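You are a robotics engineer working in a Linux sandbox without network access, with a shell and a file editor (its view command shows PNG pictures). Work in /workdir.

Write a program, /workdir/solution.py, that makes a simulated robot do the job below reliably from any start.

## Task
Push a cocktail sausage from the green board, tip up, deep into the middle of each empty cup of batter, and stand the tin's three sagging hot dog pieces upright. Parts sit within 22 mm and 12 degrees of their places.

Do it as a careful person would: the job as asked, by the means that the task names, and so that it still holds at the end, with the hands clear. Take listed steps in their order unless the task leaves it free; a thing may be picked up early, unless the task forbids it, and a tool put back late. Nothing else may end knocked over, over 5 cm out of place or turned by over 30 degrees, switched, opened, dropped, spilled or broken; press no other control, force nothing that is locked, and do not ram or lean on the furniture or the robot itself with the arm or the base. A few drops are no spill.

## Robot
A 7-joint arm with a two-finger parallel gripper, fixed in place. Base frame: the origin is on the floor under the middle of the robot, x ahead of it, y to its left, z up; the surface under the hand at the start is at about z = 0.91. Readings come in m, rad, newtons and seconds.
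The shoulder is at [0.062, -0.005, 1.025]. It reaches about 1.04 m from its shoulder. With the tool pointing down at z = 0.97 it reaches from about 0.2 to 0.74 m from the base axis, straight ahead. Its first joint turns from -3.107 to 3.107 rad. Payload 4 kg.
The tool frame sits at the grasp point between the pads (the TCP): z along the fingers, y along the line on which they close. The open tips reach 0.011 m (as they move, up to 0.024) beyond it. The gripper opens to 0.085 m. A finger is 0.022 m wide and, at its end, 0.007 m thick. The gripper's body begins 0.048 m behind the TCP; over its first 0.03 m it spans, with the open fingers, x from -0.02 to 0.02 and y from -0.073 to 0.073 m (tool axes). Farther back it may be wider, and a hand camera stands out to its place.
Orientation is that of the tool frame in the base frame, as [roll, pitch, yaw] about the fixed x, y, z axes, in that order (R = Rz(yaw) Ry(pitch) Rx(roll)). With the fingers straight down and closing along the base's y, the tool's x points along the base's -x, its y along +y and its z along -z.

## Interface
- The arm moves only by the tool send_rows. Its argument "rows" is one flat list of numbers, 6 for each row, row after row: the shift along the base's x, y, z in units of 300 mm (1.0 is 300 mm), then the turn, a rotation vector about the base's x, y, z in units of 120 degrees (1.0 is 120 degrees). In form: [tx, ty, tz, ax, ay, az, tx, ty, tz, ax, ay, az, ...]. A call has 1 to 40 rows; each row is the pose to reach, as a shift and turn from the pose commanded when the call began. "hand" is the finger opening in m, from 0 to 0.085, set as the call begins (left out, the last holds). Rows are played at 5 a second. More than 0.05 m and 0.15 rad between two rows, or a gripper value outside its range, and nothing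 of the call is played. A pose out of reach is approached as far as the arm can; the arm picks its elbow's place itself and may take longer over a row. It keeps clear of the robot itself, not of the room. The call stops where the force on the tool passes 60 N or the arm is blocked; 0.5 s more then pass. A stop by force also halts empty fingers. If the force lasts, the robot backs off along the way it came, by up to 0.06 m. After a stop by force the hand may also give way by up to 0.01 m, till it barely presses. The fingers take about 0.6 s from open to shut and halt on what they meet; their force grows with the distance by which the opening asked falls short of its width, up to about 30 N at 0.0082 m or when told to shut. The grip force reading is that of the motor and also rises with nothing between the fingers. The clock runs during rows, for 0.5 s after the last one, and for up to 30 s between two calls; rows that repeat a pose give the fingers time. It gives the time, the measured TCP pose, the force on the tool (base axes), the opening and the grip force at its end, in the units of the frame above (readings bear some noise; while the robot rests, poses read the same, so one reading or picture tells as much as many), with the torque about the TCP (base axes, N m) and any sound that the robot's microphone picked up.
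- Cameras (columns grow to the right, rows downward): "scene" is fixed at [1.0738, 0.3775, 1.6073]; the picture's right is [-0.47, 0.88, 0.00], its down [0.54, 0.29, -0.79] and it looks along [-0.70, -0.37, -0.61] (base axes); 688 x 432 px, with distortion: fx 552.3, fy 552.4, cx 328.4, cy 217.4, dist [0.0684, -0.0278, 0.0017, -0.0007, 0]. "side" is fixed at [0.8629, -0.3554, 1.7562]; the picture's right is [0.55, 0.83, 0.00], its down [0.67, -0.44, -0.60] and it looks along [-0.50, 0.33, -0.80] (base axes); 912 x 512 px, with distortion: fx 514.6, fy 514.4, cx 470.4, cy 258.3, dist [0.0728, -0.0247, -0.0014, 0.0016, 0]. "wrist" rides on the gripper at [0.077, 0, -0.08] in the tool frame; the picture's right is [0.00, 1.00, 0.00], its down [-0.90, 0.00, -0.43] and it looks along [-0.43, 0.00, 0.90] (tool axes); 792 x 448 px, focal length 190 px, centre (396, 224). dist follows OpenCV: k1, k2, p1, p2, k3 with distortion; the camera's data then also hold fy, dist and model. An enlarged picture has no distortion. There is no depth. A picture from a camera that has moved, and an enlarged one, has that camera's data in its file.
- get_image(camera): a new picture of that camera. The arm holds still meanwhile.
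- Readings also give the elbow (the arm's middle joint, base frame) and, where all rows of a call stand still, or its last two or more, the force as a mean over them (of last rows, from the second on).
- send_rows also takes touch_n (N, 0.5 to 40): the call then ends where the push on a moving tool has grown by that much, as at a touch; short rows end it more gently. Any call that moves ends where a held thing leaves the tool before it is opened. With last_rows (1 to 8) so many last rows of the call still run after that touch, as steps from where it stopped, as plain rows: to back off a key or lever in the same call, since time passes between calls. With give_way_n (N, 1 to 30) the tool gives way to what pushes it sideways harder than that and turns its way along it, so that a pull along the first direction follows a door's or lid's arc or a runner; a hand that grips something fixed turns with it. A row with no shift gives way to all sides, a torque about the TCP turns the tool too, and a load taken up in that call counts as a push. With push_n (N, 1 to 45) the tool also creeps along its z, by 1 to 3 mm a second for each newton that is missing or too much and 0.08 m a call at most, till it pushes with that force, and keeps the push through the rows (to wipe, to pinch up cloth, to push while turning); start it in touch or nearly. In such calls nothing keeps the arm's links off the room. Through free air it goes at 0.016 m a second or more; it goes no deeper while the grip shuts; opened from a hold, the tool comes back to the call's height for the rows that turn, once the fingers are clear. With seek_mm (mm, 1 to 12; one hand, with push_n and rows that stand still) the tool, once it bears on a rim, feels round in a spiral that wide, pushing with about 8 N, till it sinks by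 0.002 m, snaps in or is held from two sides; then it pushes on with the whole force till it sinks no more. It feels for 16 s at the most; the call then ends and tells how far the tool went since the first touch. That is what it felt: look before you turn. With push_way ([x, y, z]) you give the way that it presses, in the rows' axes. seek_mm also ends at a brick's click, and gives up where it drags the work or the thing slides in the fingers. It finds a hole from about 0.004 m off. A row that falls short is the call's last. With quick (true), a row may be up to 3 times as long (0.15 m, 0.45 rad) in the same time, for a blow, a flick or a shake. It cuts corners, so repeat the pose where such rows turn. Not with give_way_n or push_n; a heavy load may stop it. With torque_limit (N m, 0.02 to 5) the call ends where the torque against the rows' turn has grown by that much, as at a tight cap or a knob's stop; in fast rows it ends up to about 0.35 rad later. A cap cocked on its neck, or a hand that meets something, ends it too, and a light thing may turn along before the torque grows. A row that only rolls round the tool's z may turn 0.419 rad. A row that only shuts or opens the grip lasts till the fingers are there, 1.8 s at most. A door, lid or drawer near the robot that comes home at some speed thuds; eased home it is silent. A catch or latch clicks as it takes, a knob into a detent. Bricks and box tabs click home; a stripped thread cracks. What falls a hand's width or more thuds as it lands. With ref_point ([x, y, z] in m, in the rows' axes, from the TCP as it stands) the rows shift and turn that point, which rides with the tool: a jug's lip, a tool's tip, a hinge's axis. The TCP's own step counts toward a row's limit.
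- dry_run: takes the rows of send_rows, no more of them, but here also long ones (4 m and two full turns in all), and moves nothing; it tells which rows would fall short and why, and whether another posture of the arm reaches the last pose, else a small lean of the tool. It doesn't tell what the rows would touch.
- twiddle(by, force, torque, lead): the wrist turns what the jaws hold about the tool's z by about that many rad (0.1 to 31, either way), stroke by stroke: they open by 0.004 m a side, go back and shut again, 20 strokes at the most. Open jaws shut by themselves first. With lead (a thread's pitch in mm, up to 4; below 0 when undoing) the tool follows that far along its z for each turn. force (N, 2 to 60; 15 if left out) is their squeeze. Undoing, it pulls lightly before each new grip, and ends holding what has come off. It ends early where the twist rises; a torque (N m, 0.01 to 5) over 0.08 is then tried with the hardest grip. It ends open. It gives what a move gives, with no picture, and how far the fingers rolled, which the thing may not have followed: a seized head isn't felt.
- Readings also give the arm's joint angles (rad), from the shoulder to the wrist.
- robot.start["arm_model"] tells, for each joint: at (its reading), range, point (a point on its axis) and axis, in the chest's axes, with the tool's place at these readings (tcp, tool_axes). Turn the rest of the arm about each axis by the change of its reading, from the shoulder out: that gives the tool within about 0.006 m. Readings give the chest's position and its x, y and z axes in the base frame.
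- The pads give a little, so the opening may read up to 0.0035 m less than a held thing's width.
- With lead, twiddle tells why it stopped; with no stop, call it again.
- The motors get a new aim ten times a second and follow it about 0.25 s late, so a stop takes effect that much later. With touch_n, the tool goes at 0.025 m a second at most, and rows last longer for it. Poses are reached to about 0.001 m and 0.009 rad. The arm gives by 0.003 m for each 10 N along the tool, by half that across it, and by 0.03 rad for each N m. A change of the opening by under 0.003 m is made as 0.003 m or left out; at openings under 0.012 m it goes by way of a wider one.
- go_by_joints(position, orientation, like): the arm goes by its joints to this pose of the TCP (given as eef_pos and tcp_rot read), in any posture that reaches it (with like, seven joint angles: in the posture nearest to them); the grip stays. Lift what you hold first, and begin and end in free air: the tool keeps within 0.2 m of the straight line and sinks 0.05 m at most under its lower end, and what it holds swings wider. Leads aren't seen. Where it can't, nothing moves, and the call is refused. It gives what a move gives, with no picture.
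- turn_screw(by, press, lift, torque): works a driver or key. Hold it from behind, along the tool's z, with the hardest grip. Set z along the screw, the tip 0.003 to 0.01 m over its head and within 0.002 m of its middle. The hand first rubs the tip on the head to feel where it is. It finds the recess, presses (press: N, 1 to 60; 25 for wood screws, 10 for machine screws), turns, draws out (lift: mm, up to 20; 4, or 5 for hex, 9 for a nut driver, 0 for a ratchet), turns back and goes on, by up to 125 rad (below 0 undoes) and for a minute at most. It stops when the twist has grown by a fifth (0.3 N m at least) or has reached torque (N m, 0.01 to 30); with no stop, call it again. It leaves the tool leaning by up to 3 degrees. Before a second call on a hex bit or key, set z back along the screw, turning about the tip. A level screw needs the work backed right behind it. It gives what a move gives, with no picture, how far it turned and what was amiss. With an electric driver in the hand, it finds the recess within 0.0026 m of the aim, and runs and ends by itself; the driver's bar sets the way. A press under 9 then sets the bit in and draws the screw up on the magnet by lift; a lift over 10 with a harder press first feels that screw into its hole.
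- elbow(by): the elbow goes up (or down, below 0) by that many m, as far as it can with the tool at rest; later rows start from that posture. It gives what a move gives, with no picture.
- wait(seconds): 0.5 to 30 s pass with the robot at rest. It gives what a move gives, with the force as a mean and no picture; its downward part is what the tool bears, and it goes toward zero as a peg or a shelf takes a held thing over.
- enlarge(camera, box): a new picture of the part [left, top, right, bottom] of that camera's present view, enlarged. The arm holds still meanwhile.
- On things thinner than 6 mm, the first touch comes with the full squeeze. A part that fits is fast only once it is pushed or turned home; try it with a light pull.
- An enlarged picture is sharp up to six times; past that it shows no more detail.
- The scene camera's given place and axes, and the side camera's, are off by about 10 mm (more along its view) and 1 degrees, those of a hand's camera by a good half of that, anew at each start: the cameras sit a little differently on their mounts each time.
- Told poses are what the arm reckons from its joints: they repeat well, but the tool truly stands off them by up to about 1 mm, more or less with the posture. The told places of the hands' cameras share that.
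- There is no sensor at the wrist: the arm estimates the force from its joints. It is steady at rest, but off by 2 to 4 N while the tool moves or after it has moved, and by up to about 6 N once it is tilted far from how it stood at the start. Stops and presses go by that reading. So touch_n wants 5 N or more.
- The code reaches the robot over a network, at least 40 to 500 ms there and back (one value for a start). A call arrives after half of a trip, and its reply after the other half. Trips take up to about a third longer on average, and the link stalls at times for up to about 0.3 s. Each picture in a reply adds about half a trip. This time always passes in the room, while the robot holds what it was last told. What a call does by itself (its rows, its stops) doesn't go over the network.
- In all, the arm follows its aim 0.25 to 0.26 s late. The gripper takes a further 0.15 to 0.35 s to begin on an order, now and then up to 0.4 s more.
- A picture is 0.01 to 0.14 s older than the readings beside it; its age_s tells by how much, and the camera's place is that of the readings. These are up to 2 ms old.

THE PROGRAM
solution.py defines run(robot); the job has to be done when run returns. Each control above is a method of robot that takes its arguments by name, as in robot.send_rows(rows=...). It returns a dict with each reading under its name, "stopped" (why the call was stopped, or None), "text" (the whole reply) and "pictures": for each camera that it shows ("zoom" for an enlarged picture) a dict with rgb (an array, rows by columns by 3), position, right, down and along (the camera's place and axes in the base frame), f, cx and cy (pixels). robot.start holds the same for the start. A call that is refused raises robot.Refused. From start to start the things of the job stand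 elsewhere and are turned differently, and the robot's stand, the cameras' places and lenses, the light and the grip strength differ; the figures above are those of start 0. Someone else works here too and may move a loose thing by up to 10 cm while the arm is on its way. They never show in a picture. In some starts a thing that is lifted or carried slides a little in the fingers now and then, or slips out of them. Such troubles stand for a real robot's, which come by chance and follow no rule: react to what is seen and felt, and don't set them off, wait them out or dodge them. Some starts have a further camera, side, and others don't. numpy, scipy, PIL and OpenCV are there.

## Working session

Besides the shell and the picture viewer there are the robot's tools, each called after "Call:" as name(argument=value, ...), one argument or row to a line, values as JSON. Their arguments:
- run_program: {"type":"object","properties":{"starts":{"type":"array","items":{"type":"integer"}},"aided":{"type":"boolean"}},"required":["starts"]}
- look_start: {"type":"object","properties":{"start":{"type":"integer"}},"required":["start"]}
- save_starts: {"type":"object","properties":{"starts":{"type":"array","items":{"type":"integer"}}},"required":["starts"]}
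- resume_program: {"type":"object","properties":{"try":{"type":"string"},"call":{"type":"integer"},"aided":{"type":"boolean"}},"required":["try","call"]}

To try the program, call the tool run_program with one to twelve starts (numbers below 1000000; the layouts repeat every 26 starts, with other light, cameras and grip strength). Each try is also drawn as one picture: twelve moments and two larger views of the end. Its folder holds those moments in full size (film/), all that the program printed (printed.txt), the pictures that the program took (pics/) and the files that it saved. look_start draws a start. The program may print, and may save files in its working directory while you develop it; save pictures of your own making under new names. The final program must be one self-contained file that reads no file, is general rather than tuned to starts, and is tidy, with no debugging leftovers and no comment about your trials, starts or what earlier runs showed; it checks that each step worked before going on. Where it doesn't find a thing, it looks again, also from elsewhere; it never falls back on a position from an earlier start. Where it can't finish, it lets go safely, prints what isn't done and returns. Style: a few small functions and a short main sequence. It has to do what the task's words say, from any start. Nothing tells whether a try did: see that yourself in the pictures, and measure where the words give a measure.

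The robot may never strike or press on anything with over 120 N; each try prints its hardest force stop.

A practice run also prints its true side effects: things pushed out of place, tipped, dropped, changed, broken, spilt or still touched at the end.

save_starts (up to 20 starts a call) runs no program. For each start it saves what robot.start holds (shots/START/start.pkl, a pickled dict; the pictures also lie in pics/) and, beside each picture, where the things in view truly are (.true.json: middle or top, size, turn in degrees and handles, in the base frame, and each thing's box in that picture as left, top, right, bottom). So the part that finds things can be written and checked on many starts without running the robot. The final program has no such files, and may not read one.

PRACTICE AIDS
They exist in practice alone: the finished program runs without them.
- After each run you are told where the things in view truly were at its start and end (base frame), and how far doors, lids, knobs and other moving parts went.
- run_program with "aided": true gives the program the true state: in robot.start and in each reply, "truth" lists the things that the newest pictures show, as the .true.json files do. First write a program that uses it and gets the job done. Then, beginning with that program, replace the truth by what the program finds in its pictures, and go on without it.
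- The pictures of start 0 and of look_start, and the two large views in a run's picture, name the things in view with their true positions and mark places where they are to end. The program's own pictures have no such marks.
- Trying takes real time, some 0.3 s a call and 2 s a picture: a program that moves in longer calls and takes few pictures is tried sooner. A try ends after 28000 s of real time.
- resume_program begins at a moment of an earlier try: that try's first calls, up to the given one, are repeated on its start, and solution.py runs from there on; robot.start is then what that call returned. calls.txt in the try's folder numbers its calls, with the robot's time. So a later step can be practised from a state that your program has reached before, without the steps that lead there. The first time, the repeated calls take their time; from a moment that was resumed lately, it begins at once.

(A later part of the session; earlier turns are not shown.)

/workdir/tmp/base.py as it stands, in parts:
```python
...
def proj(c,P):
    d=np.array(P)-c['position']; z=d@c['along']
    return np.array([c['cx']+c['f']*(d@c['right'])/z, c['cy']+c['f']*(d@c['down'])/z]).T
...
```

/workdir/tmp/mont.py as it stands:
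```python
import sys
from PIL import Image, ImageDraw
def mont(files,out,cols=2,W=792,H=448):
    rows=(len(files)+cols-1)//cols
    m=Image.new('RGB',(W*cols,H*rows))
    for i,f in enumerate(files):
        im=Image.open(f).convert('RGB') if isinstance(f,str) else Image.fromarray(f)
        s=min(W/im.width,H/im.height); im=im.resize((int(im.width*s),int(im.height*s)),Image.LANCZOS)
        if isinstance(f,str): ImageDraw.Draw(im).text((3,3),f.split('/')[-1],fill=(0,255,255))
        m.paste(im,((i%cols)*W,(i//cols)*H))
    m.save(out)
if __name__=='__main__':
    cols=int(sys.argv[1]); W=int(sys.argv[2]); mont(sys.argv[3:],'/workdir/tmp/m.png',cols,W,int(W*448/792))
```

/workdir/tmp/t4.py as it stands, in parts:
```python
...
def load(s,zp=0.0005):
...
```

```bash
cd /workdir; d=$(ls -d runs/*|tail -1); head -5 $d/printed.txt | cut -c1-170; python3 - <<E
import pickle,sys,cv2
sys.path.insert(0,'tmp')
from mont import mont
from base import *
L=pickle.load(open('$d/log.pkl','rb')); ims=[]
for c in L:
    p,R=c['tcp']; im=(255*(c['rgb']/255.)**0.55).astype(np.uint8)
    k=1 if abs(R[:,1]@c['along'])<0.5 else 0
    for u in np.arange(-0.1,0.101,0.01):
        for z in np.arange(-0.15,0.031,0.01):
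            v=np.array([0,0,z]); v[k]=u; q=proj(c,p+R@v); cv2.circle(im,(int(q[0]),int(q[1])),1 if abs(u)+abs(z)>1e-6 else 3,(0,255,0),-1)
    ims.append(im[:,130:560])
mont(ims,'tmp/m.png',2,750,750)
E
```

```text
jump 8.1s [-0.4  0.2  0.2] [-0.4  0.1  0.4] 0.21 [ 0.33  0.26  0.    1.24 -0.03  1.05  0.05] [ 0.02 -0.    0.02 -0.   -0.01  0.01  0.01] None
t 11.5 [0.6196 0.2001 1.2003] err [-0.4  0.1  0.3] 0.2 F [-0.8, -1.1, -0.1] w 0.0151 0.1 q [ 0.3  0.3  0.   1.2 -0.   1.1  0.1] 
t 13.6 [0.6196 0.2001 1.2003] err [-0.4  0.1  0.3] 0.2 F [-0.9, -1.2, 0.1] w 0.03 0.1 q [ 0.3  0.3  0.   1.2 -0.   1.1  0.1] 
t 15.7 [0.6196 0.2001 1.2003] err [-0.4  0.1  0.3] 0.2 F [-0.7, -1.1, 0.1] w 0.0451 0.0 q [ 0.3  0.3  0.   1.2 -0.   1.1  0.1] 
jump 5.5s [-0.1  0.1  0.3] [-0.1  0.1  0.2] 0.22 [ 0.33  0.26  0.    1.24 -0.03  1.05 -1.52] [ 0.01  0.    0.02 -0.   -0.01  0.01  0.01] None
```

View /workdir/tmp/m.png

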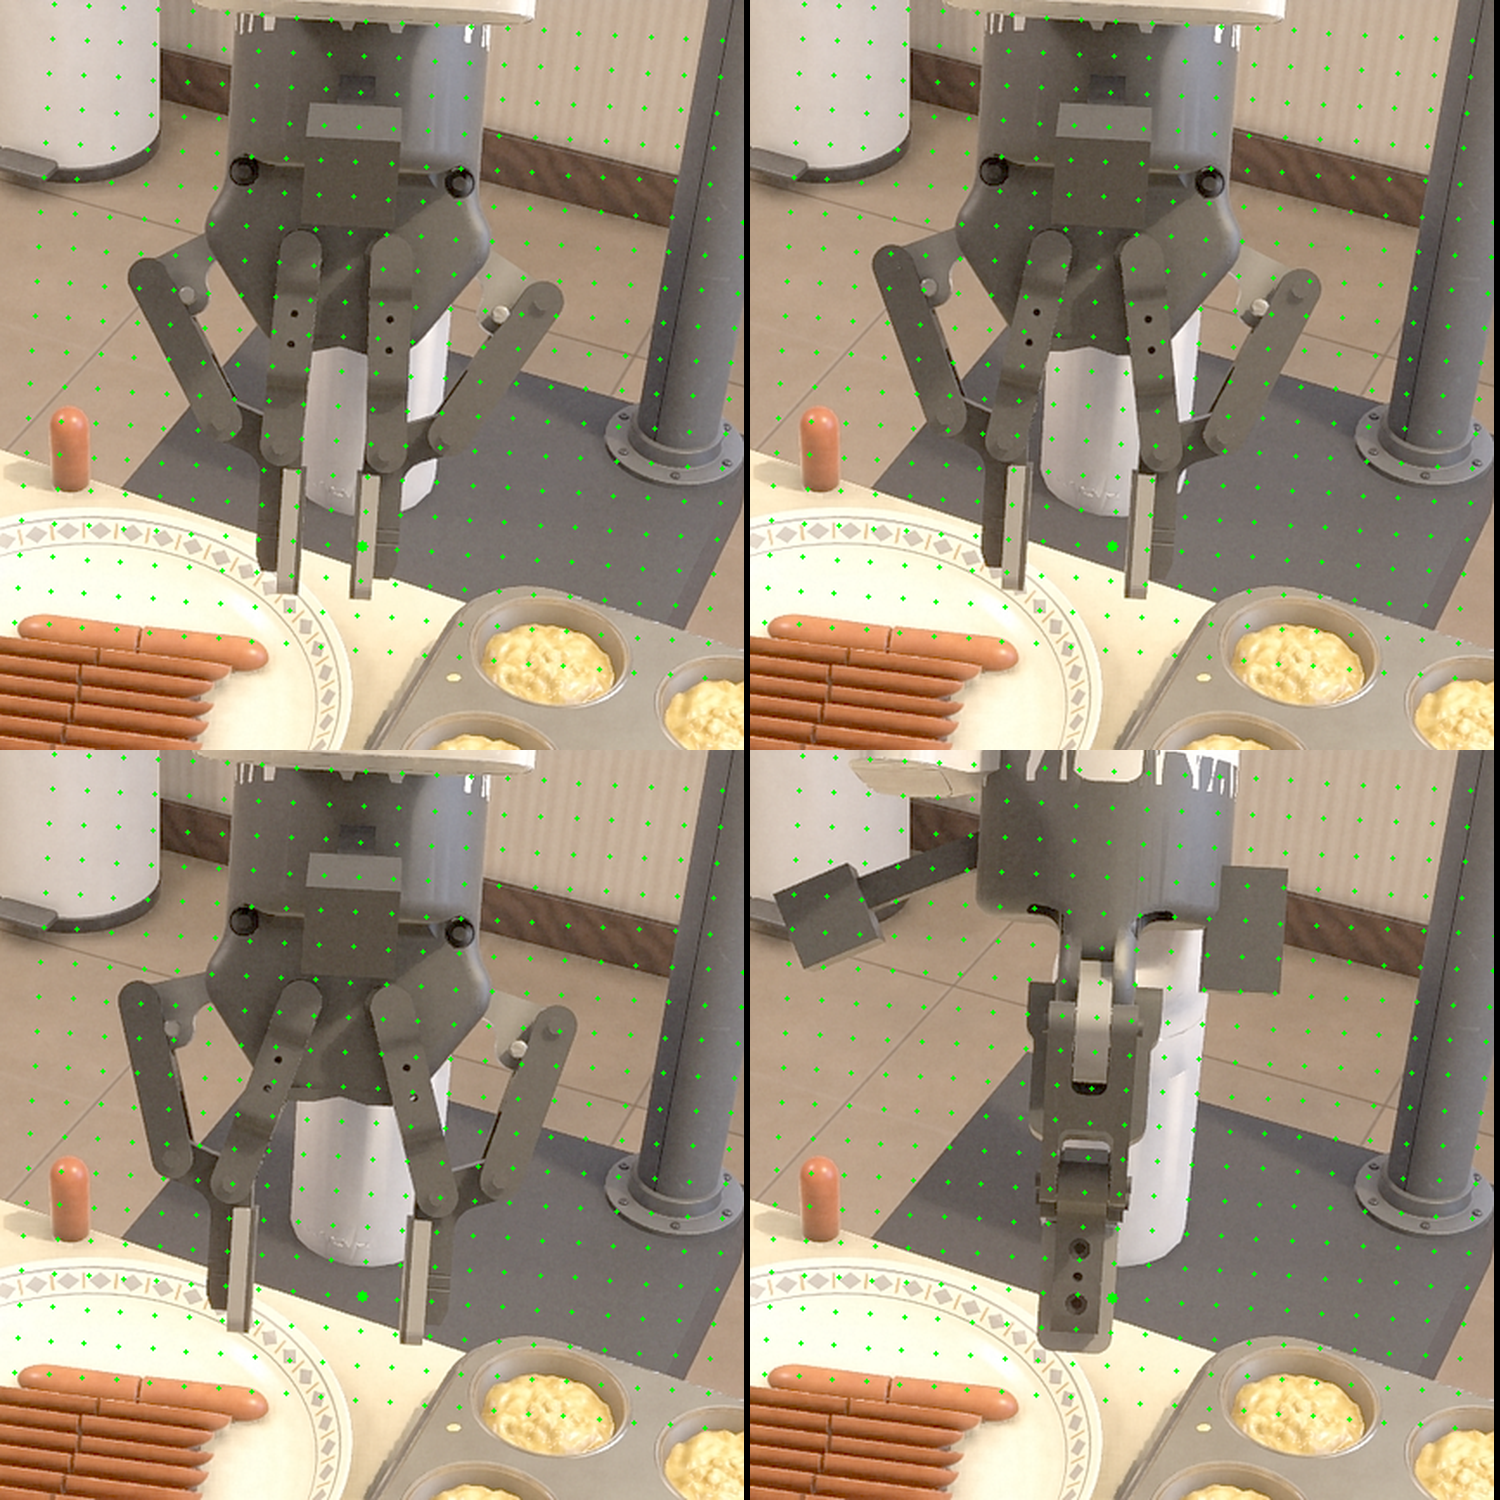

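```bash
cd /workdir && ls && cat tmp/base.py
```

```text
pics
runs
shots
solution.py
start0
tmp
import numpy as np, cv2, pickle
from scipy.spatial.transform import Rotation as Rot
UP=np.array([0,0,1.]); SHOULDER=np.array([0.062,-0.005,1.025]); CAM=np.array([0.077,0,-0.08])
def unit(v): return np.asarray(v,float)/np.linalg.norm(v)
def turn(v): return Rot.from_rotvec(v).as_matrix()
def heading(a): return np.array([np.cos(a),np.sin(a),0.])
def wrap(a): return (a+np.pi)%(2*np.pi)-np.pi
def bearing(p): return np.arctan2(p[1]-SHOULDER[1],p[0]-SHOULDER[0])
def swing(a,b):
    n=np.cross(a,b); s=np.linalg.norm(n)
    return n*np.arctan2(s,a@b)/max(s,1e-12)
def tool(yaw,lean=(0,0,0)): return turn(lean)@turn(UP*yaw)@np.diag([1.,-1,-1])
def split(R):
    lean=swing(-UP,R[:,2]); x=turn(-lean)@R[:,0]
    return np.arctan2(x[1],x[0]),lean
def outward(p,a): return np.cross(heading(bearing(p)),UP)*a
def pose(r): return np.array(r['eef_pos']), Rot.from_euler('xyz',r['tcp_rot']).as_matrix()
class A:
    def __init__(s,robot):
        s.robot=robot; s.r=robot.start; s.log=[]; s.p,s.R=pose(s.r); s.verbose=True
    def play(s,poses,free=True,**kw):
        for i in range(0,len(poses),20):
            part=poses[i:i+20]
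            rows=[np.r_[(p-s.p)/0.3,Rot.from_matrix(R@s.R.T).as_rotvec()/np.radians(120)] for p,R in part]
            s.r=s.robot.send_rows(rows=np.concatenate(rows).tolist(),**kw)
            p,R=pose(s.r); s.p,s.R=part[-1]
            if s.verbose: print('t %.1f'%s.r['time'],p,'err',np.round((p-s.p)*1000,1),'%.1f'%np.degrees(Rot.from_matrix(R@s.R.T).magnitude()),'F',s.r['contact_force'],'w',s.r['gripper_width'],s.r['grasp_force'],'q',np.round(s.r['joint angles'],1),s.r['stopped'] or '')
            if s.r['stopped']: s.p,s.R=p,R; return False
            if free: s.p=s.p+0.3*(p-s.p)
        return True
    def move(s,p,R=None,step=0.045,astep=0.13,hold=0,pivot=np.zeros(3),**kw):
        R=s.R if R is None else R; p=np.array(p,float)
        y0,l0=split(s.R); y1,l1=split(R)
        ref=bearing(s.p)+s.r['joint angles'][6]; y0=ref+wrap(y0-ref); y1=bearing(p)+wrap(y1-bearing(p))
        n=int(max(1,np.ceil(np.linalg.norm(p-s.p)/step),np.ceil((abs(y1-y0)+np.linalg.norm(l1-l0))/astep)))
        a,b=s.p+s.R@pivot,p+R@pivot; poses=[]
        for t in np.arange(1,n+1)/n:
            Rt=tool(y0+t*(y1-y0),l0+t*(l1-l0)); poses.append((a+t*(b-a)-Rt@pivot,Rt))
        return s.play(poses+poses[-1:]*hold,**kw)
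    def keep(s,r,tag):
        c=dict(list(r['pictures'].values())[0]); c['tag']=tag; c['truth']=r.get('truth'); c['tcp']=pose(s.r); s.log.append(c); return c
    def pic(s,cam='wrist',tag=''): return s.keep(s.robot.get_image(camera=cam),tag)
    def zoom(s,box,cam='wrist',tag=''): return s.keep(s.robot.enlarge(camera=cam,box=[int(b) for b in box]),tag)
    def wcam(s):
        p,R=pose(s.r); return dict(position=p+R@CAM,right=R[:,1],down=R@[-0.9023,0,-0.431],along=R@[-0.431,0,0.9023],f=190,cx=396,cy=224)
    def closeup(s,P,size,tag=''):
        c=s.wcam(); q=proj(c,P+size*np.r_[np.eye(3),-np.eye(3)]); lo=np.maximum(q.min(0),0); hi=np.minimum(q.max(0),[792,448])
        return s.zoom([*lo,*hi],tag=tag)
    def side(s,P,cam='scene',h=40):
        u,v=proj(s.robot.start['pictures'][cam],P); return s.zoom([u-h*1.55,v-h,u+h*1.55,v+h],cam)
def proj(c,P):
    d=np.array(P)-c['position']; z=d@c['along']
    return np.array([c['cx']+c['f']*(d@c['right'])/z, c['cy']+c['f']*(d@c['down'])/z]).T
def reach(p,R): return np.linalg.norm(p-0.31*R[:,2]-SHOULDER)
def campose(eye,rel=0.,lean=0.):
    for a in np.arange(lean,1.0,0.05):
        R=tool(bearing(eye)+rel,outward(eye,a)); p=eye-R@CAM
        if reach(p,R)<0.70: break
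    return p,R
def tin_truth(robot):
    t=[t for t in robot.start['truth'] if t['name']=='hot dog piece' and t['tilt']==45][0]
    a=np.radians(t['yaw']-174); R=turn(UP*a)
    return np.r_[t['centre'][:2],0.941]+R@[0.046,0.027,0],R
CAMAX=np.array([[0,1,0],[-0.9023,0,-0.431],[-0.431,0,0.9023]])
def viewpoint(P,az,size,rel=0.,spread=0.2,z=1.2):
    o=heading(bearing(P)); best=None
    for pull in np.arange(0,0.45,0.02):
        eye=np.r_[P[:2],z]+spread*heading(bearing(P)+az)-pull*o
        for lean in np.arange(0,1.0,0.05):
            R=tool(bearing(P)+rel,outward(P,lean)); p=eye-R@CAM
            d=(P+size*np.r_[np.eye(3),-np.eye(3)]-eye)@R@CAMAX.T; x,y=d[:,0]/d[:,2],d[:,1]/d[:,2]
            if 0.3<reach(p,R)<0.70 and np.hypot(*(p-SHOULDER)[:2])>0.2 and (y>-0.9).all() and (y<0.11+0.9*np.maximum(0,abs(x)-0.47)).all(): return p,R
def joints(p,R):
    d=p-0.3095*R[:,2]-[0.06,0,1.025]; a,b=0.4208,0.3143
    q1=np.arctan2(d[1],d[0]); q4=np.arccos(np.clip((d@d-a*a-b*b)/(2*a*b),-1,1))
    q2=np.arctan2(np.hypot(d[0],d[1]),d[2])-np.arctan2(b*np.sin(q4),a+b*np.cos(q4))
    M=(turn(UP*q1)@turn([0,q2+q4,0])).T@R*[-1,-1,1]
    return np.array([q1,q2,0,q4,-np.arctan2(M[1,2],M[0,2]),np.arccos(M[2,2]),-np.arctan2(M[2,1],-M[2,0])])
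def jump(a,p,R):
    q=joints(p,R); t=a.r['time']
    a.r=a.robot.go_by_joints(position=list(p),orientation=list(Rot.from_matrix(R).as_euler('xyz')),like=list(q)); a.p,a.R=np.array(p),R
    p1,R1=pose(a.r); t1=a.r['time']; st=a.r['stopped']; a.r=a.robot.wait(seconds=0.5); p2,R2=pose(a.r)
    print('jump %.1fs'%(t1-t),np.round((p1-p)*1000,1),np.round((p2-p)*1000,1),'%.2f'%np.degrees(Rot.from_matrix(R2@R.T).magnitude()),np.round(q,2),np.round(a.r['joint angles']-q,2),st)
```

```bash
cd /workdir && cat tmp/per.py && cat tmp/t4.py && cat tmp/t6.py && cat tmp/mont.py && nproc && free -g
```

```text
import numpy as np, cv2
from functools import cached_property
from scipy import ndimage
from scipy.optimize import least_squares
from scipy.spatial.transform import Rotation
UP=np.array([0,0,1.])
def unit(v): return np.asarray(v,float)/np.linalg.norm(v)
def turn(v): return Rotation.from_rotvec(v).as_matrix()
def swing(a,b):
    n=np.cross(a,b); s=np.linalg.norm(n)
    return n*np.arctan2(s,a@b)/max(s,1e-12)
def grid(lo,hi,step):
    return np.stack(np.meshgrid(*[np.arange(a,b+1e-9,step) for a,b in zip(lo,hi)],indexing='ij'),-1).astype(np.float32)
CUPS=np.array([[0.0838*i,0.0866*j,0] for i in (-1.5,-.5,.5,1.5) for j in (-1,0,1)])
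class View:
    def __init__(s,picture,mount=np.zeros(6),white=None):
        s.picture=picture; s.white=white; s.seat(mount)
        s.log=np.log(cv2.GaussianBlur(picture['rgb'].astype(np.float32),(0,0),0.7)+8)
    def seat(s,mount):
        told=np.array([s.picture[k] for k in ('right','down','along')]).T
        s.axes=told@turn(mount[:3]); s.eye=s.picture['position']+told@mount[3:]
    def project(s,points):
        d=(points-s.eye)@s.axes
        return d[...,:2]/np.maximum(d[...,2:],1e-3)*s.picture['f']+[s.picture['cx']-.5,s.picture['cy']-.5]
    @cached_property
    def hidden(s):
        v,u=np.indices(s.log.shape[:2]); x,y=(u-s.picture['cx'])/s.picture['f'],(v-s.picture['cy'])/s.picture['f']
        return y>0.11+0.9*np.maximum(0,abs(x)-0.47)
    def sample(s,image,points,mask=True):
        px=s.project(points).astype(np.float32).reshape(len(points),-1,2)
        image=np.where(s.hidden&mask,np.nan,image).astype(np.float32)
        return cv2.remap(image,px,None,cv2.INTER_LINEAR,borderValue=np.nan).reshape(points.shape[:-1])
    @cached_property
    def redness(s): return (s.log-s.white)@np.float32([1,-1.25,0.25])
    @cached_property
    def yellowness(s): return (s.log-s.white)@np.float32([0,1,-1])
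def counter_colour(views):
    px=np.concatenate([v.log[~v.hidden][::7] for v in views]); b=px.sum(1)
    return np.median(px[b>np.percentile(b,60)],0)
def radial(r,step):
    k=grid([-r,-r],[r,r],step); return np.hypot(k[...,0],k[...,1]),np.arctan2(k[...,1],k[...,0])
def cups_of(tin): return tin[:3]+CUPS@turn(UP*tin[3]).T
def search_tin(views,lo,hi,z=0.936,step=0.004):
    pts=grid([*lo,z],[*hi,z],step)[:,:,0]
    r,_=radial(0.044,step); inner,outer=(r<0.024)*1.,((r>0.035)&(r<0.044))*1.
    kernel=inner/inner.sum()-outer/outer.sum(); total=count=0
    for v in views:
        y=v.sample((v.yellowness>0.25)&(v.redness>-0.2),pts); seen=cv2.erode(np.isfinite(y).astype(np.uint8),np.ones((13,13)))
        total=total+seen*(cv2.filter2D(np.nan_to_num(y),-1,kernel)-0.35); count=count+seen
    cupness=total/np.maximum(count,1); best=(-np.inf,None)
    for yaw in np.radians(np.arange(-90,90,2)):
        score=sum(np.roll(cupness,-np.round(c[:2]/step).astype(int),(0,1)) for c in cups_of(np.array([0,0,0,yaw])))
        i=np.unravel_index(score.argmax(),score.shape)
        if score[i]>best[0]: best=(score[i],np.r_[pts[i][:2],0.9395,yaw])
    return best
def rim_sightings(view,tin,step=0.001,search=0.014):
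    r,a=radial(0.04,step); ring=np.exp(-0.5*((r-0.0345)/0.0013)**2); ring/=ring.sum(); n=len(r)//2; found=[]
    for i,c in enumerate(cups_of(tin)):
        h=np.array([0.04+search]*2+[0]); pts=grid(c-h,c+h,step)[:,:,0]
        g=view.sample(view.log.mean(2),pts)
        if np.isnan(g).mean()>0.15: continue
        gx,gy=np.gradient(g); e=np.nan_to_num((gx+1j*gy)**2/(gx**2+gy**2+0.03**2))
        s=(cv2.filter2D(e.real.astype(np.float32),-1,ring*np.cos(2*a))+cv2.filter2D(e.imag.astype(np.float32),-1,ring*np.sin(2*a)))[n:-n,n:-n]
        w=np.maximum(s-0.8*s.max(),0)
        if s.max()>0.2: found.append((i,view.project(np.einsum('ij,ijk',w,pts[n:-n,n:-n])/w.sum()),s.max()))
    return found
def fit_tin(views,tin,mount,calibrate,zprior=0.004):
    z0=tin[2]
    for _ in range(2):
        sights=[rim_sightings(v,tin) for v in views]
        def misfit(x):
            cups=cups_of(x[:4]); out=[[(x[2]-z0)/zprior]]
            for v,seen in zip(views,sights):
                if calibrate: v.seat(x[4:])
                out+=[(v.project(cups[i])-px)*np.linalg.norm(cups[i]-v.eye)/v.picture['f']/0.0005 for i,px,_ in seen]
            return np.concatenate(out+[x[4:]/[.01,.01,.01,.005,.005,.005]] if calibrate else out)
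        fit=least_squares(misfit,np.r_[tin,mount] if calibrate else tin,loss='soft_l1',x_scale=0.01)
        res=misfit(fit.x); tin=fit.x[:4]
        if calibrate: mount=fit.x[4:]
    return tin,mount,np.median(abs(res))*0.5,[len(s) for s in sights],np.mean([q for s in sights for _,_,q in s])
def carve(views,points,level=0.17):
    red=seen=0
    for v in views:
        r=v.sample(v.redness,points); red=red+(r>level); seen=seen+np.isfinite(r)
    return (red>=2)&(red>=0.8*seen)
def clumps(solid,points,least):
    labels,n=ndimage.label(solid); sizes=np.bincount(labels.ravel())
    return [points[labels==k].astype(float) for k in range(1,n+1) if sizes[k]>=least]
def shape(half,length=0.046,nose=0.01,power=2.,R=0.01,cut=0.001):
    t=np.linspace(0,np.pi/2,8); prof=np.c_[R*np.sin(t)**(2/power),nose*(np.cos(t).clip(0)**(2/power)-1)]
    prof=np.r_[prof,[[R,-length]]]
    a=np.linspace(0,np.pi,13) if half else np.linspace(0,2*np.pi,24,endpoint=False)
    return np.array([[r*np.cos(b),r*np.sin(b)*(0.9 if half else 1),z] for r,z in prof for b in a])
def edge_distance(v,level):
    m=ndimage.binary_fill_holes(v.redness>level).astype(np.uint8)
    d=np.where(m,0.5-cv2.distanceTransform(m,cv2.DIST_L2,5),cv2.distanceTransform(1-m,cv2.DIST_L2,5)-0.5)
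    return cv2.GaussianBlur(d,(0,0),1)
def outline(v,pts,tip,R,n=60):
    px=v.project(tip+pts@R.T); k=cv2.convexHull(px.astype(np.float32),returnPoints=False)[:,0]; k=np.r_[k,k[0]]
    s=np.r_[0,np.cumsum(np.linalg.norm(np.diff(px[k],axis=0),axis=1))]; t=np.linspace(0,s[-1],n,endpoint=False)
    return np.array([np.interp(t,s,c) for c in pts[k].T]).T
def fit_body(views,pts,tip,R,floor=0,level=0.17,scales=(3,1.5,0.7,0.4)):
    for v in views:
        if not hasattr(v,'ed'): v.ed=edge_distance(v,level)
    slack=np.zeros(2*len(views))
    for sc in scales:
        rims=[outline(v,pts,tip,R) for v in views]; rims=[r[(tip+r@R.T)[:,2]>floor] for r in rims]
        def misfit(x):
            Rx=turn(x[3:6]/20)@R; out=[]
            for v,r,d in zip(views,rims,x[6:].reshape(-1,2)):
                k=v.picture['f']/np.linalg.norm(tip-v.eye)/1000
                px=v.project(tip+x[:3]/1000+r@Rx.T)+d*k
                out.append(ndimage.map_coordinates(v.ed,px.T[::-1],order=1,mode='nearest')/k)
            return np.concatenate(out)
        x=np.r_[np.zeros(6),slack]; prior=np.r_[np.full(6,0.02),np.full(len(slack),1.0*sc)]
        for _ in range(4):
            e=misfit(x); J=np.array([(misfit(x+d)-e)/0.1 for d in np.eye(len(x))*0.1]).T; w=1/(1+(e/sc)**2)
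            x-=np.linalg.solve(J.T@(w[:,None]*J)+np.diag(prior+0.3),J.T@(w*e)+prior*x)
        tip,R,slack=tip+x[:3]/1000,turn(x[3:6]/20)@R,x[6:]
    fit_body.slack=slack
    return tip,R,np.mean(np.minimum(abs(misfit(np.r_[np.zeros(6),slack])),2))
def main_axis(c):
    m=c.mean(0); a=np.linalg.svd(c-m,full_matrices=False)[2][0]; return m,a*np.sign(a[2]+1e-9)
import sys,pickle,time,warnings; sys.path.insert(0,'tmp'); warnings.simplefilter('ignore')
from per import *
from mont import mont
np.set_printoptions(precision=1,suppress=True,linewidth=170)
ims=[]
def draw(v,pts,tip,R,im=None,floor=0):
    im=v.picture['rgb'].copy() if im is None else im
    o=tip+outline(v,pts,tip,R)@R.T
    for p in v.project(o[o[:,2]>floor]): cv2.circle(im,(int(p[0]*16),int(p[1]*16)),18,(0,255,255),-1,cv2.LINE_AA,4)
    return im
def load(s,zp=0.0005):
    L=pickle.load(open(f'runs/007_start{s}/log.pkl','rb'))
    S=[View(c) for c in L if c['tag']=='survey']; w=counter_colour(S)
    for v in S: v.white=w
    sc,tin=search_tin(S,(-0.3,-0.6),(1.0,0.95))
    T=[View(c,white=w) for c in L if c['tag']=='tin']
    tin,m,res,n,q=fit_tin(T,tin,np.zeros(6),True,zp)
    print(s,'tin',(tin[:3]*1000),'%.2f'%np.degrees(tin[3]),np.degrees(m[:3]).round(2).tolist(),m[3:]*1000,'%.2f'%res)
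    for v in S: v.seat(m)
    truth={tuple(t['centre']):t for c in L for t in c['truth'] or []}
    return L,S,w,tin,m,list(truth.values())
if __name__=='__main__':
  for s in (4,5,12,7):
    L,S,w,tin,m,truth=load(s)
    tr=np.array([t['centre'] for t in truth if t['name']=='cocktail sausage'])
    t0=time.time(); P=grid([-0.3,-0.6,0.914],[1.0,0.95,0.975],0.004); cl=clumps(carve(S,P,0.25),P,10)
    print('  ',[(len(c),int(np.linalg.norm(tr-c.mean(0),axis=1).min()*1000)) for c in cl],'%.1f'%(time.time()-t0))
    for k in range(3):
        V=[View(c,m,w) for c in L if c['tag']==f'sausage{k}']
        # target = point nearest to the central rays
        A=[np.eye(3)-np.outer(d,d) for d in [unit(v.axes@[(396-v.picture['cx'])/v.picture['f'],(224-v.picture['cy'])/v.picture['f'],1]) for v in V]]
        c0=np.linalg.solve(sum(A),sum(a@v.eye for a,v in zip(A,V))); c0=tr[np.linalg.norm(tr-c0,axis=1).argmin()]
        P=grid([*(c0[:2]-0.04),0.912],[*(c0[:2]+0.04),0.985],0.002); cl=clumps(carve(V,P),P,300)
        c=min(cl,key=lambda c:np.linalg.norm(c.mean(0)-c0)); mid,a=main_axis(c); pts=shape(False); t0=time.time()
        fs=sorted([fit_body(V,pts,mid+0.023*d,turn(swing(UP,d))) for d in (a,-a)],key=lambda f:f[2]); tip,R,e=fs[0]
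        print('   saus',len(c),(tip-0.023*R[:,2]-c0)*1000,'tilt %.1f'%np.degrees(np.arccos(R[2,2])),'e %.2f %.2f'%(e,fs[1][2]),'%.1fs'%(time.time()-t0))
        if k==0: ims+=[draw(v,pts,tip,R)[60:390,230:560] for v in V]
  mont(ims,'tmp/m.png',6,330,330)
import sys,pickle,time,warnings; sys.path.insert(0,'tmp'); warnings.simplefilter('ignore')
from t4 import *
ims=[]; cases=[]; pcs=[]
for s in (4,5,12,7):
    L,S,w,tin,m,truth=load(s)
    tr=np.array([t['centre'] for t in truth if t['name']=='cocktail sausage'])
    for k in range(3):
        V=[View(c,m,w) for c in L if c['tag']==f'sausage{k}']
        A=[np.eye(3)-np.outer(d,d) for d in [unit(v.axes@[(396-v.picture['cx'])/v.picture['f'],(224-v.picture['cy'])/v.picture['f'],1]) for v in V]]
        c0=np.linalg.solve(sum(A),sum(a@v.eye for a,v in zip(A,V))); c0=tr[np.linalg.norm(tr-c0,axis=1).argmin()]
        P=grid([*(c0[:2]-0.04),0.912],[*(c0[:2]+0.04),0.985],0.002); cl=clumps(carve(V,P),P,300)
        c=min(cl,key=lambda c:np.linalg.norm(c.mean(0)-c0)); mid,a=main_axis(c); pts=shape(False); t0=time.time()
        fs=sorted([fit_body(V,pts,mid+0.023*d,turn(swing(UP,d))) for d in (a,-a)],key=lambda f:f[2]); tip,R,e=fs[0]
        print('   saus',len(c),(tip-0.023*R[:,2]-c0)*1000,'tilt %.1f'%np.degrees(np.arccos(R[2,2])),'e %.2f %.2f'%(e,fs[1][2]),'%.1fs'%(time.time()-t0))
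        cases.append((V,tip,R))
    RT=turn(UP*tin[3])
    for k,i in enumerate((2,5,4)):
        V=[View(c,m,w) for c in L if c['tag']==f'piece{k}']; C=cups_of(tin)[i]
        P=grid([*(C[:2]-0.05),0.942],[*(C[:2]+0.05),0.99],0.0015); cl=clumps(carve(V,P),P,200)
        for c in cl:
            mid,a=main_axis(c); top=mid+a*((c-mid)@a).max(); pts=shape(True,0.05)
            fs=sorted([fit_body(V,pts,top,turn(swing(UP,a))@turn(UP*r),0.938) for r in np.arange(4)*np.pi/2],key=lambda f:f[2]); tip,R,e=fs[0]
            Rt=RT.T@R
            print('   piece',k,len(c),'tip',RT.T@(tip-C)*1000,'tilt %.1f dir %.0f xyaw %.0f ydir %.0f'%(np.degrees(np.arccos(R[2,2])),*[np.degrees(np.arctan2(Rt[1,j],Rt[0,j])) for j in (2,0,1)]),'pca %.0f'%np.degrees(np.arccos(a@R[:,2])),[round(float(f[2]),2) for f in fs])
            pcs.append((V,tip,R))
            if s==4 and k==1: ims+=[draw(v,pts,tip,R,floor=.938)[40:420,206:586] for v in V]
mont(ims,'tmp/m.png',5,380,380)
for kw in (dict(),dict(nose=.012),dict(nose=.014),dict(nose=.008),dict(R=.0095),dict(R=.0097,nose=.012),dict(length=.045),dict(nose=.012,power=2.3),dict(nose=.014,power=2.3)):
    print(kw,'%.3f'%np.mean([fit_body(V,shape(False,**kw),t,R,scales=(1,.4))[2] for V,t,R in cases]),'%.3f'%np.mean([fit_body(V,shape(True,**kw),t,R,.938,scales=(1,.4))[2] for V,t,R in pcs[:12]]))
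import sys
from PIL import Image, ImageDraw
def mont(files,out,cols=2,W=792,H=448):
    rows=(len(files)+cols-1)//cols
    m=Image.new('RGB',(W*cols,H*rows))
    for i,f in enumerate(files):
        im=Image.open(f).convert('RGB') if isinstance(f,str) else Image.fromarray(f)
        s=min(W/im.width,H/im.height); im=im.resize((int(im.width*s),int(im.height*s)),Image.LANCZOS)
        if isinstance(f,str): ImageDraw.Draw(im).text((3,3),f.split('/')[-1],fill=(0,255,255))
        m.paste(im,((i%cols)*W,(i//cols)*H))
    m.save(out)
if __name__=='__main__':
    cols=int(sys.argv[1]); W=int(sys.argv[2]); mont(sys.argv[3:],'/workdir/tmp/m.png',cols,W,int(W*448/792))
2
               total        used        free      shared  buff/cache   available
Mem:               3           0           3           0           0           3
Swap:              0           0           0
```

View /workdir/start0/pics/000_scene.png

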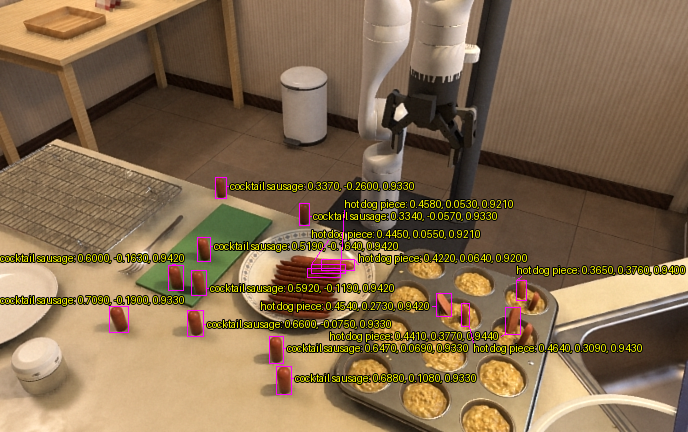

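View /workdir/start0/pics/000_side.png

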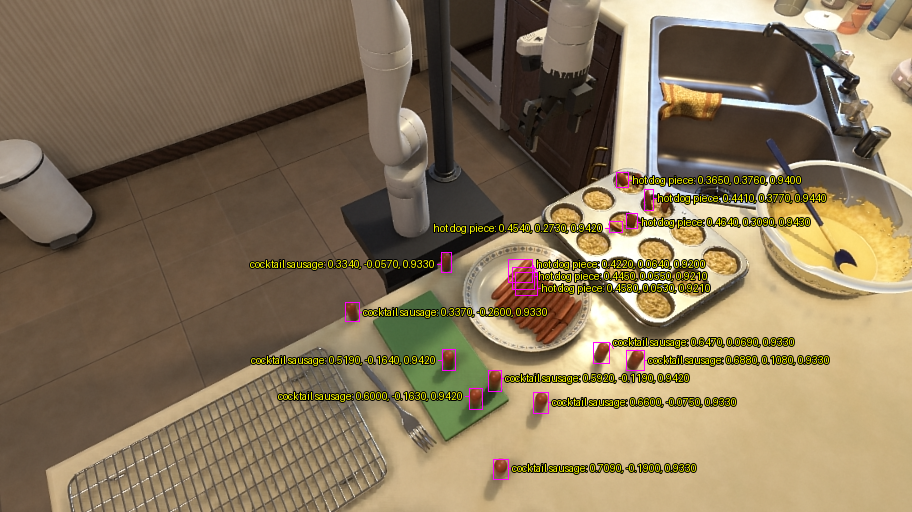

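```bash
cd /workdir && ls runs runs/007_start5 runs/007_start5/pics | head -80; cat shots/5/pics/000_scene.true.json | head -c 5000
```

```text
runs:
002_start1
004_start0
005_start0
006_start0
007_start10
007_start12
007_start21
007_start4
007_start5
007_start7
008_start0

runs/007_start5:
calls.txt
film
film.png
log.pkl
pics
printed.txt
solution.py

runs/007_start5/pics:
000_scene.json
000_scene.png
000_side.json
000_side.png
000_wrist.json
000_wrist.png
003_wrist.json
003_wrist.png
006_wrist.json
006_wrist.png
008_wrist.json
008_wrist.png
010_wrist.json
010_wrist.png
013_wrist.json
013_wrist.png
015_wrist.json
015_wrist.png
018_wrist.json
018_wrist.png
019_zoom.json
019_zoom.png
021_wrist.json
021_wrist.png
022_zoom.json
022_zoom.png
025_wrist.json
025_wrist.png
026_zoom.json
026_zoom.png
030_wrist.json
030_wrist.png
031_zoom.json
031_zoom.png
033_zoom.json
033_zoom.png
036_zoom.json
036_zoom.png
038_zoom.json
038_zoom.png
040_zoom.json
040_zoom.png
043_zoom.json
043_zoom.png
045_zoom.json
045_zoom.png
048_zoom.json
048_zoom.png
050_zoom.json
050_zoom.png
052_zoom.json
052_zoom.png
055_zoom.json
055_zoom.png
057_zoom.json
057_zoom.png
059_zoom.json
{"time_s": 0.0, "things": [{"name": "cocktail sausage", "centre": [0.492, 0.041, 0.92], "size": [0.02, 0.02, 0.046], "yaw": -139.0, "tilt": 90, "foot_top_z": [0.906, 0.934], "box": [168, 195, 191, 211]}, {"name": "cocktail sausage", "centre": [0.539, 0.291, 0.942], "size": [0.02, 0.02, 0.046], "yaw": 2.0, "tilt": 0, "foot_top_z": [0.919, 0.965], "box": [156, 286, 174, 311]}, {"name": "cocktail sausage", "centre": [0.489, 0.17, 0.942], "size": [0.02, 0.02, 0.046], "yaw": 135.0, "tilt": 0, "foot_top_z": [0.919, 0.965], "box": [179, 228, 194, 252]}, {"name": "cocktail sausage", "centre": [0.438, 0.497, 0.933], "size": [0.02,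 0.02, 0.046], "yaw": 132.0, "tilt": 0, "foot_top_z": [0.91, 0.956], "box": [245, 382, 262, 409]}, {"name": "cocktail sausage", "centre": [0.557, 0.204, 0.942], "size": [0.02, 0.02, 0.046], "yaw": -63.0, "tilt": 0, "foot_top_z": [0.919, 0.965], "box": [140, 251, 157, 275]}, {"name": "cocktail sausage", "centre": [0.465, 0.012, 0.933], "size": [0.02, 0.02, 0.046], "yaw": 139.0, "tilt": 0, "foot_top_z": [0.91, 0.956], "box": [182, 175, 196, 198]}, {"name": "cocktail sausage", "centre": [0.202, 0.269, 0.933], "size": [0.02, 0.02, 0.046], "yaw": -85.0, "tilt": 0, "foot_top_z": [0.91, 0.956], "box": [351, 234, 362, 257]}, {"name": "cocktail sausage", "centre": [0.605, 0.394, 0.933], "size": [0.02, 0.02, 0.046], "yaw": -163.0, "tilt": 0, "foot_top_z": [0.91, 0.956], "box": [116, 354, 137, 380]}, {"name": "cocktail sausage", "centre": [0.653, 0.287, 0.933], "size": [0.02, 0.02, 0.046], "yaw": 17.0, "tilt": 0, "foot_top_z": [0.91, 0.956], "box": [80, 306, 101, 331]}, {"name": "hot dog piece", "centre": [0.028, 0.489, 0.94], "size": [0.02, 0.009, 0.047], "yaw": -107.0, "tilt": 36, "foot_top_z": [0.915, 0.965], "box": [504, 299, 514, 320]}, {"name": "hot dog piece", "centre": [0.08, 0.543, 0.944], "size": [0.02, 0.009, 0.056], "yaw": -173.0, "tilt": 29, "foot_top_z": [0.914, 0.973], "box": [489, 333, 507, 361]}, {"name": "hot dog piece", "centre": [0.164, 0.479, 0.942], "size": [0.02, 0.009, 0.049], "yaw": -141.0, "tilt": 45, "foot_top_z": [0.92, 0.963], "box": [417, 316, 434, 340]}, {"name": "hot dog piece", "centre": [0.289, 0.308, 0.92], "size": [0.02, 0.009, 0.06], "yaw": -119.0, "tilt": 88, "foot_top_z": [0.914, 0.926], "box": [298, 271, 333, 284]}, {"name": "hot dog piece", "centre": [0.311, 0.318, 0.921], "size": [0.02, 0.009, 0.06], "yaw": 61.0, "tilt": 90, "foot_top_z": [0.91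, 0.932], "box": [287, 278, 323, 288]}, {"name": "hot dog piece", "centre": [0.322, 0.326, 0.921], "size": [0.02, 0.009, 0.06], "yaw": 62.0, "tilt": 90, "foot_top_z": [0.911, 0.931], "box": [282, 283, 318, 292]}, {"name": "hot dog piece", "centre": [0.342, 0.279, 0.919], "size": [0.02, 0.009, 0.059], "yaw": 61.0, "tilt": 90, "foot_top_z": [0.914, 0.923], "box": [266, 268, 300, 279]}]}
```

```bash
cd /workdir && cat > tmp/lay.py <<'EOF'
import json,glob,numpy as np
for s in range(26):
    T={}
    for f in glob.glob(f'shots/{s}/pics/*.true.json'):
        for t in json.load(open(f))['things']: T[(t['name'],tuple(t['centre']))]=t
    S=[t for t in T.values() if t['name']=='cocktail sausage']
    P=np.array([t['centre'] for t in S]); r=np.hypot(P[:,0]-.06,P[:,1])
    D=np.linalg.norm(P[:,None,:2]-P[None,:,:2],axis=2)+np.eye(len(P))
    out=f'{s:2d} n={len(S)} onboard={sum(P[:,2]>.938)} r={r.min():.2f}-{r.max():.2f} mind={D.min():.3f}'
    for i,t in enumerate(S):
        if t['tilt']>5: out+=f"  LY {t['centre']} r={r[i]:.2f} tilt {t['tilt']} yaw {t['yaw']} nn {D[i].min():.3f}"
    print(out)
EOF
python3 tmp/lay.py; cat runs/007_start5/printed.txt | tail -40 | cut -c1-220
```

```text
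 0 n=9 onboard=3 r=0.28-0.68 mind=0.045
 1 n=9 onboard=4 r=0.27-0.63 mind=0.050
 2 n=9 onboard=3 r=0.37-0.73 mind=0.047
 3 n=9 onboard=3 r=0.36-0.76 mind=0.060
 4 n=9 onboard=3 r=0.40-0.79 mind=0.045
 5 n=9 onboard=3 r=0.30-0.67 mind=0.040  LY [0.492, 0.041, 0.92] r=0.43 tilt 90 yaw -139.0 nn 0.040
 6 n=9 onboard=5 r=0.40-0.80 mind=0.043
 7 n=9 onboard=4 r=0.41-0.76 mind=0.039
 8 n=9 onboard=3 r=0.35-0.69 mind=0.060
 9 n=9 onboard=4 r=0.42-0.74 mind=0.040
10 n=9 onboard=3 r=0.18-0.57 mind=0.072  LY [0.509, 0.098, 0.92] r=0.46 tilt 90 yaw -83.0 nn 0.101
11 n=9 onboard=1 r=0.30-0.70 mind=0.056
12 n=9 onboard=4 r=0.47-0.69 mind=0.044  LY [0.675, 0.318, 0.92] r=0.69 tilt 90 yaw 146.0 nn 0.082
13 n=9 onboard=4 r=0.34-0.72 mind=0.077
14 n=9 onboard=6 r=0.37-0.72 mind=0.041  LY [0.438, 0.043, 0.92] r=0.38 tilt 90 yaw -43.0 nn 0.077
15 n=9 onboard=4 r=0.30-0.66 mind=0.049
16 n=9 onboard=4 r=0.39-0.75 mind=0.043  LY [0.616, 0.238, 0.92] r=0.60 tilt 90 yaw -47.0 nn 0.092
17 n=9 onboard=3 r=0.38-0.75 mind=0.047  LY [0.404, 0.151, 0.92] r=0.38 tilt 90 yaw 130.0 nn 0.078
18 n=9 onboard=2 r=0.30-0.69 mind=0.050
19 n=9 onboard=5 r=0.39-0.75 mind=0.051  LY [0.541, 0.027, 0.92] r=0.48 tilt 90 yaw -133.0 nn 0.061
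20 n=9 onboard=3 r=0.29-0.64 mind=0.043
21 n=9 onboard=4 r=0.43-0.81 mind=0.045
22 n=9 onboard=5 r=0.33-0.76 mind=0.041  LY [0.626, 0.291, 0.92] r=0.64 tilt 90 yaw -45.0 nn 0.092
23 n=9 onboard=3 r=0.40-0.74 mind=0.046  LY [0.622, 0.304, 0.92] r=0.64 tilt 90 yaw 139.0 nn 0.111
24 n=9 onboard=6 r=0.37-0.73 mind=0.042
25 n=9 onboard=4 r=0.27-0.71 mind=0.044
[0.878, 0.208, -0.185, 1.393, 0.044, 1.641, -0.021]
```

```bash
cd /workdir && python3 tmp/mont.py 3 620 $(for s in 5 10 12 14 16 17 19 22 23; do if [ -f shots/$s/pics/000_side.png ]; then echo shots/$s/pics/000_side.png; else echo shots/$s/pics/000_scene.png; fi; done)
```

```text
(no output)
```

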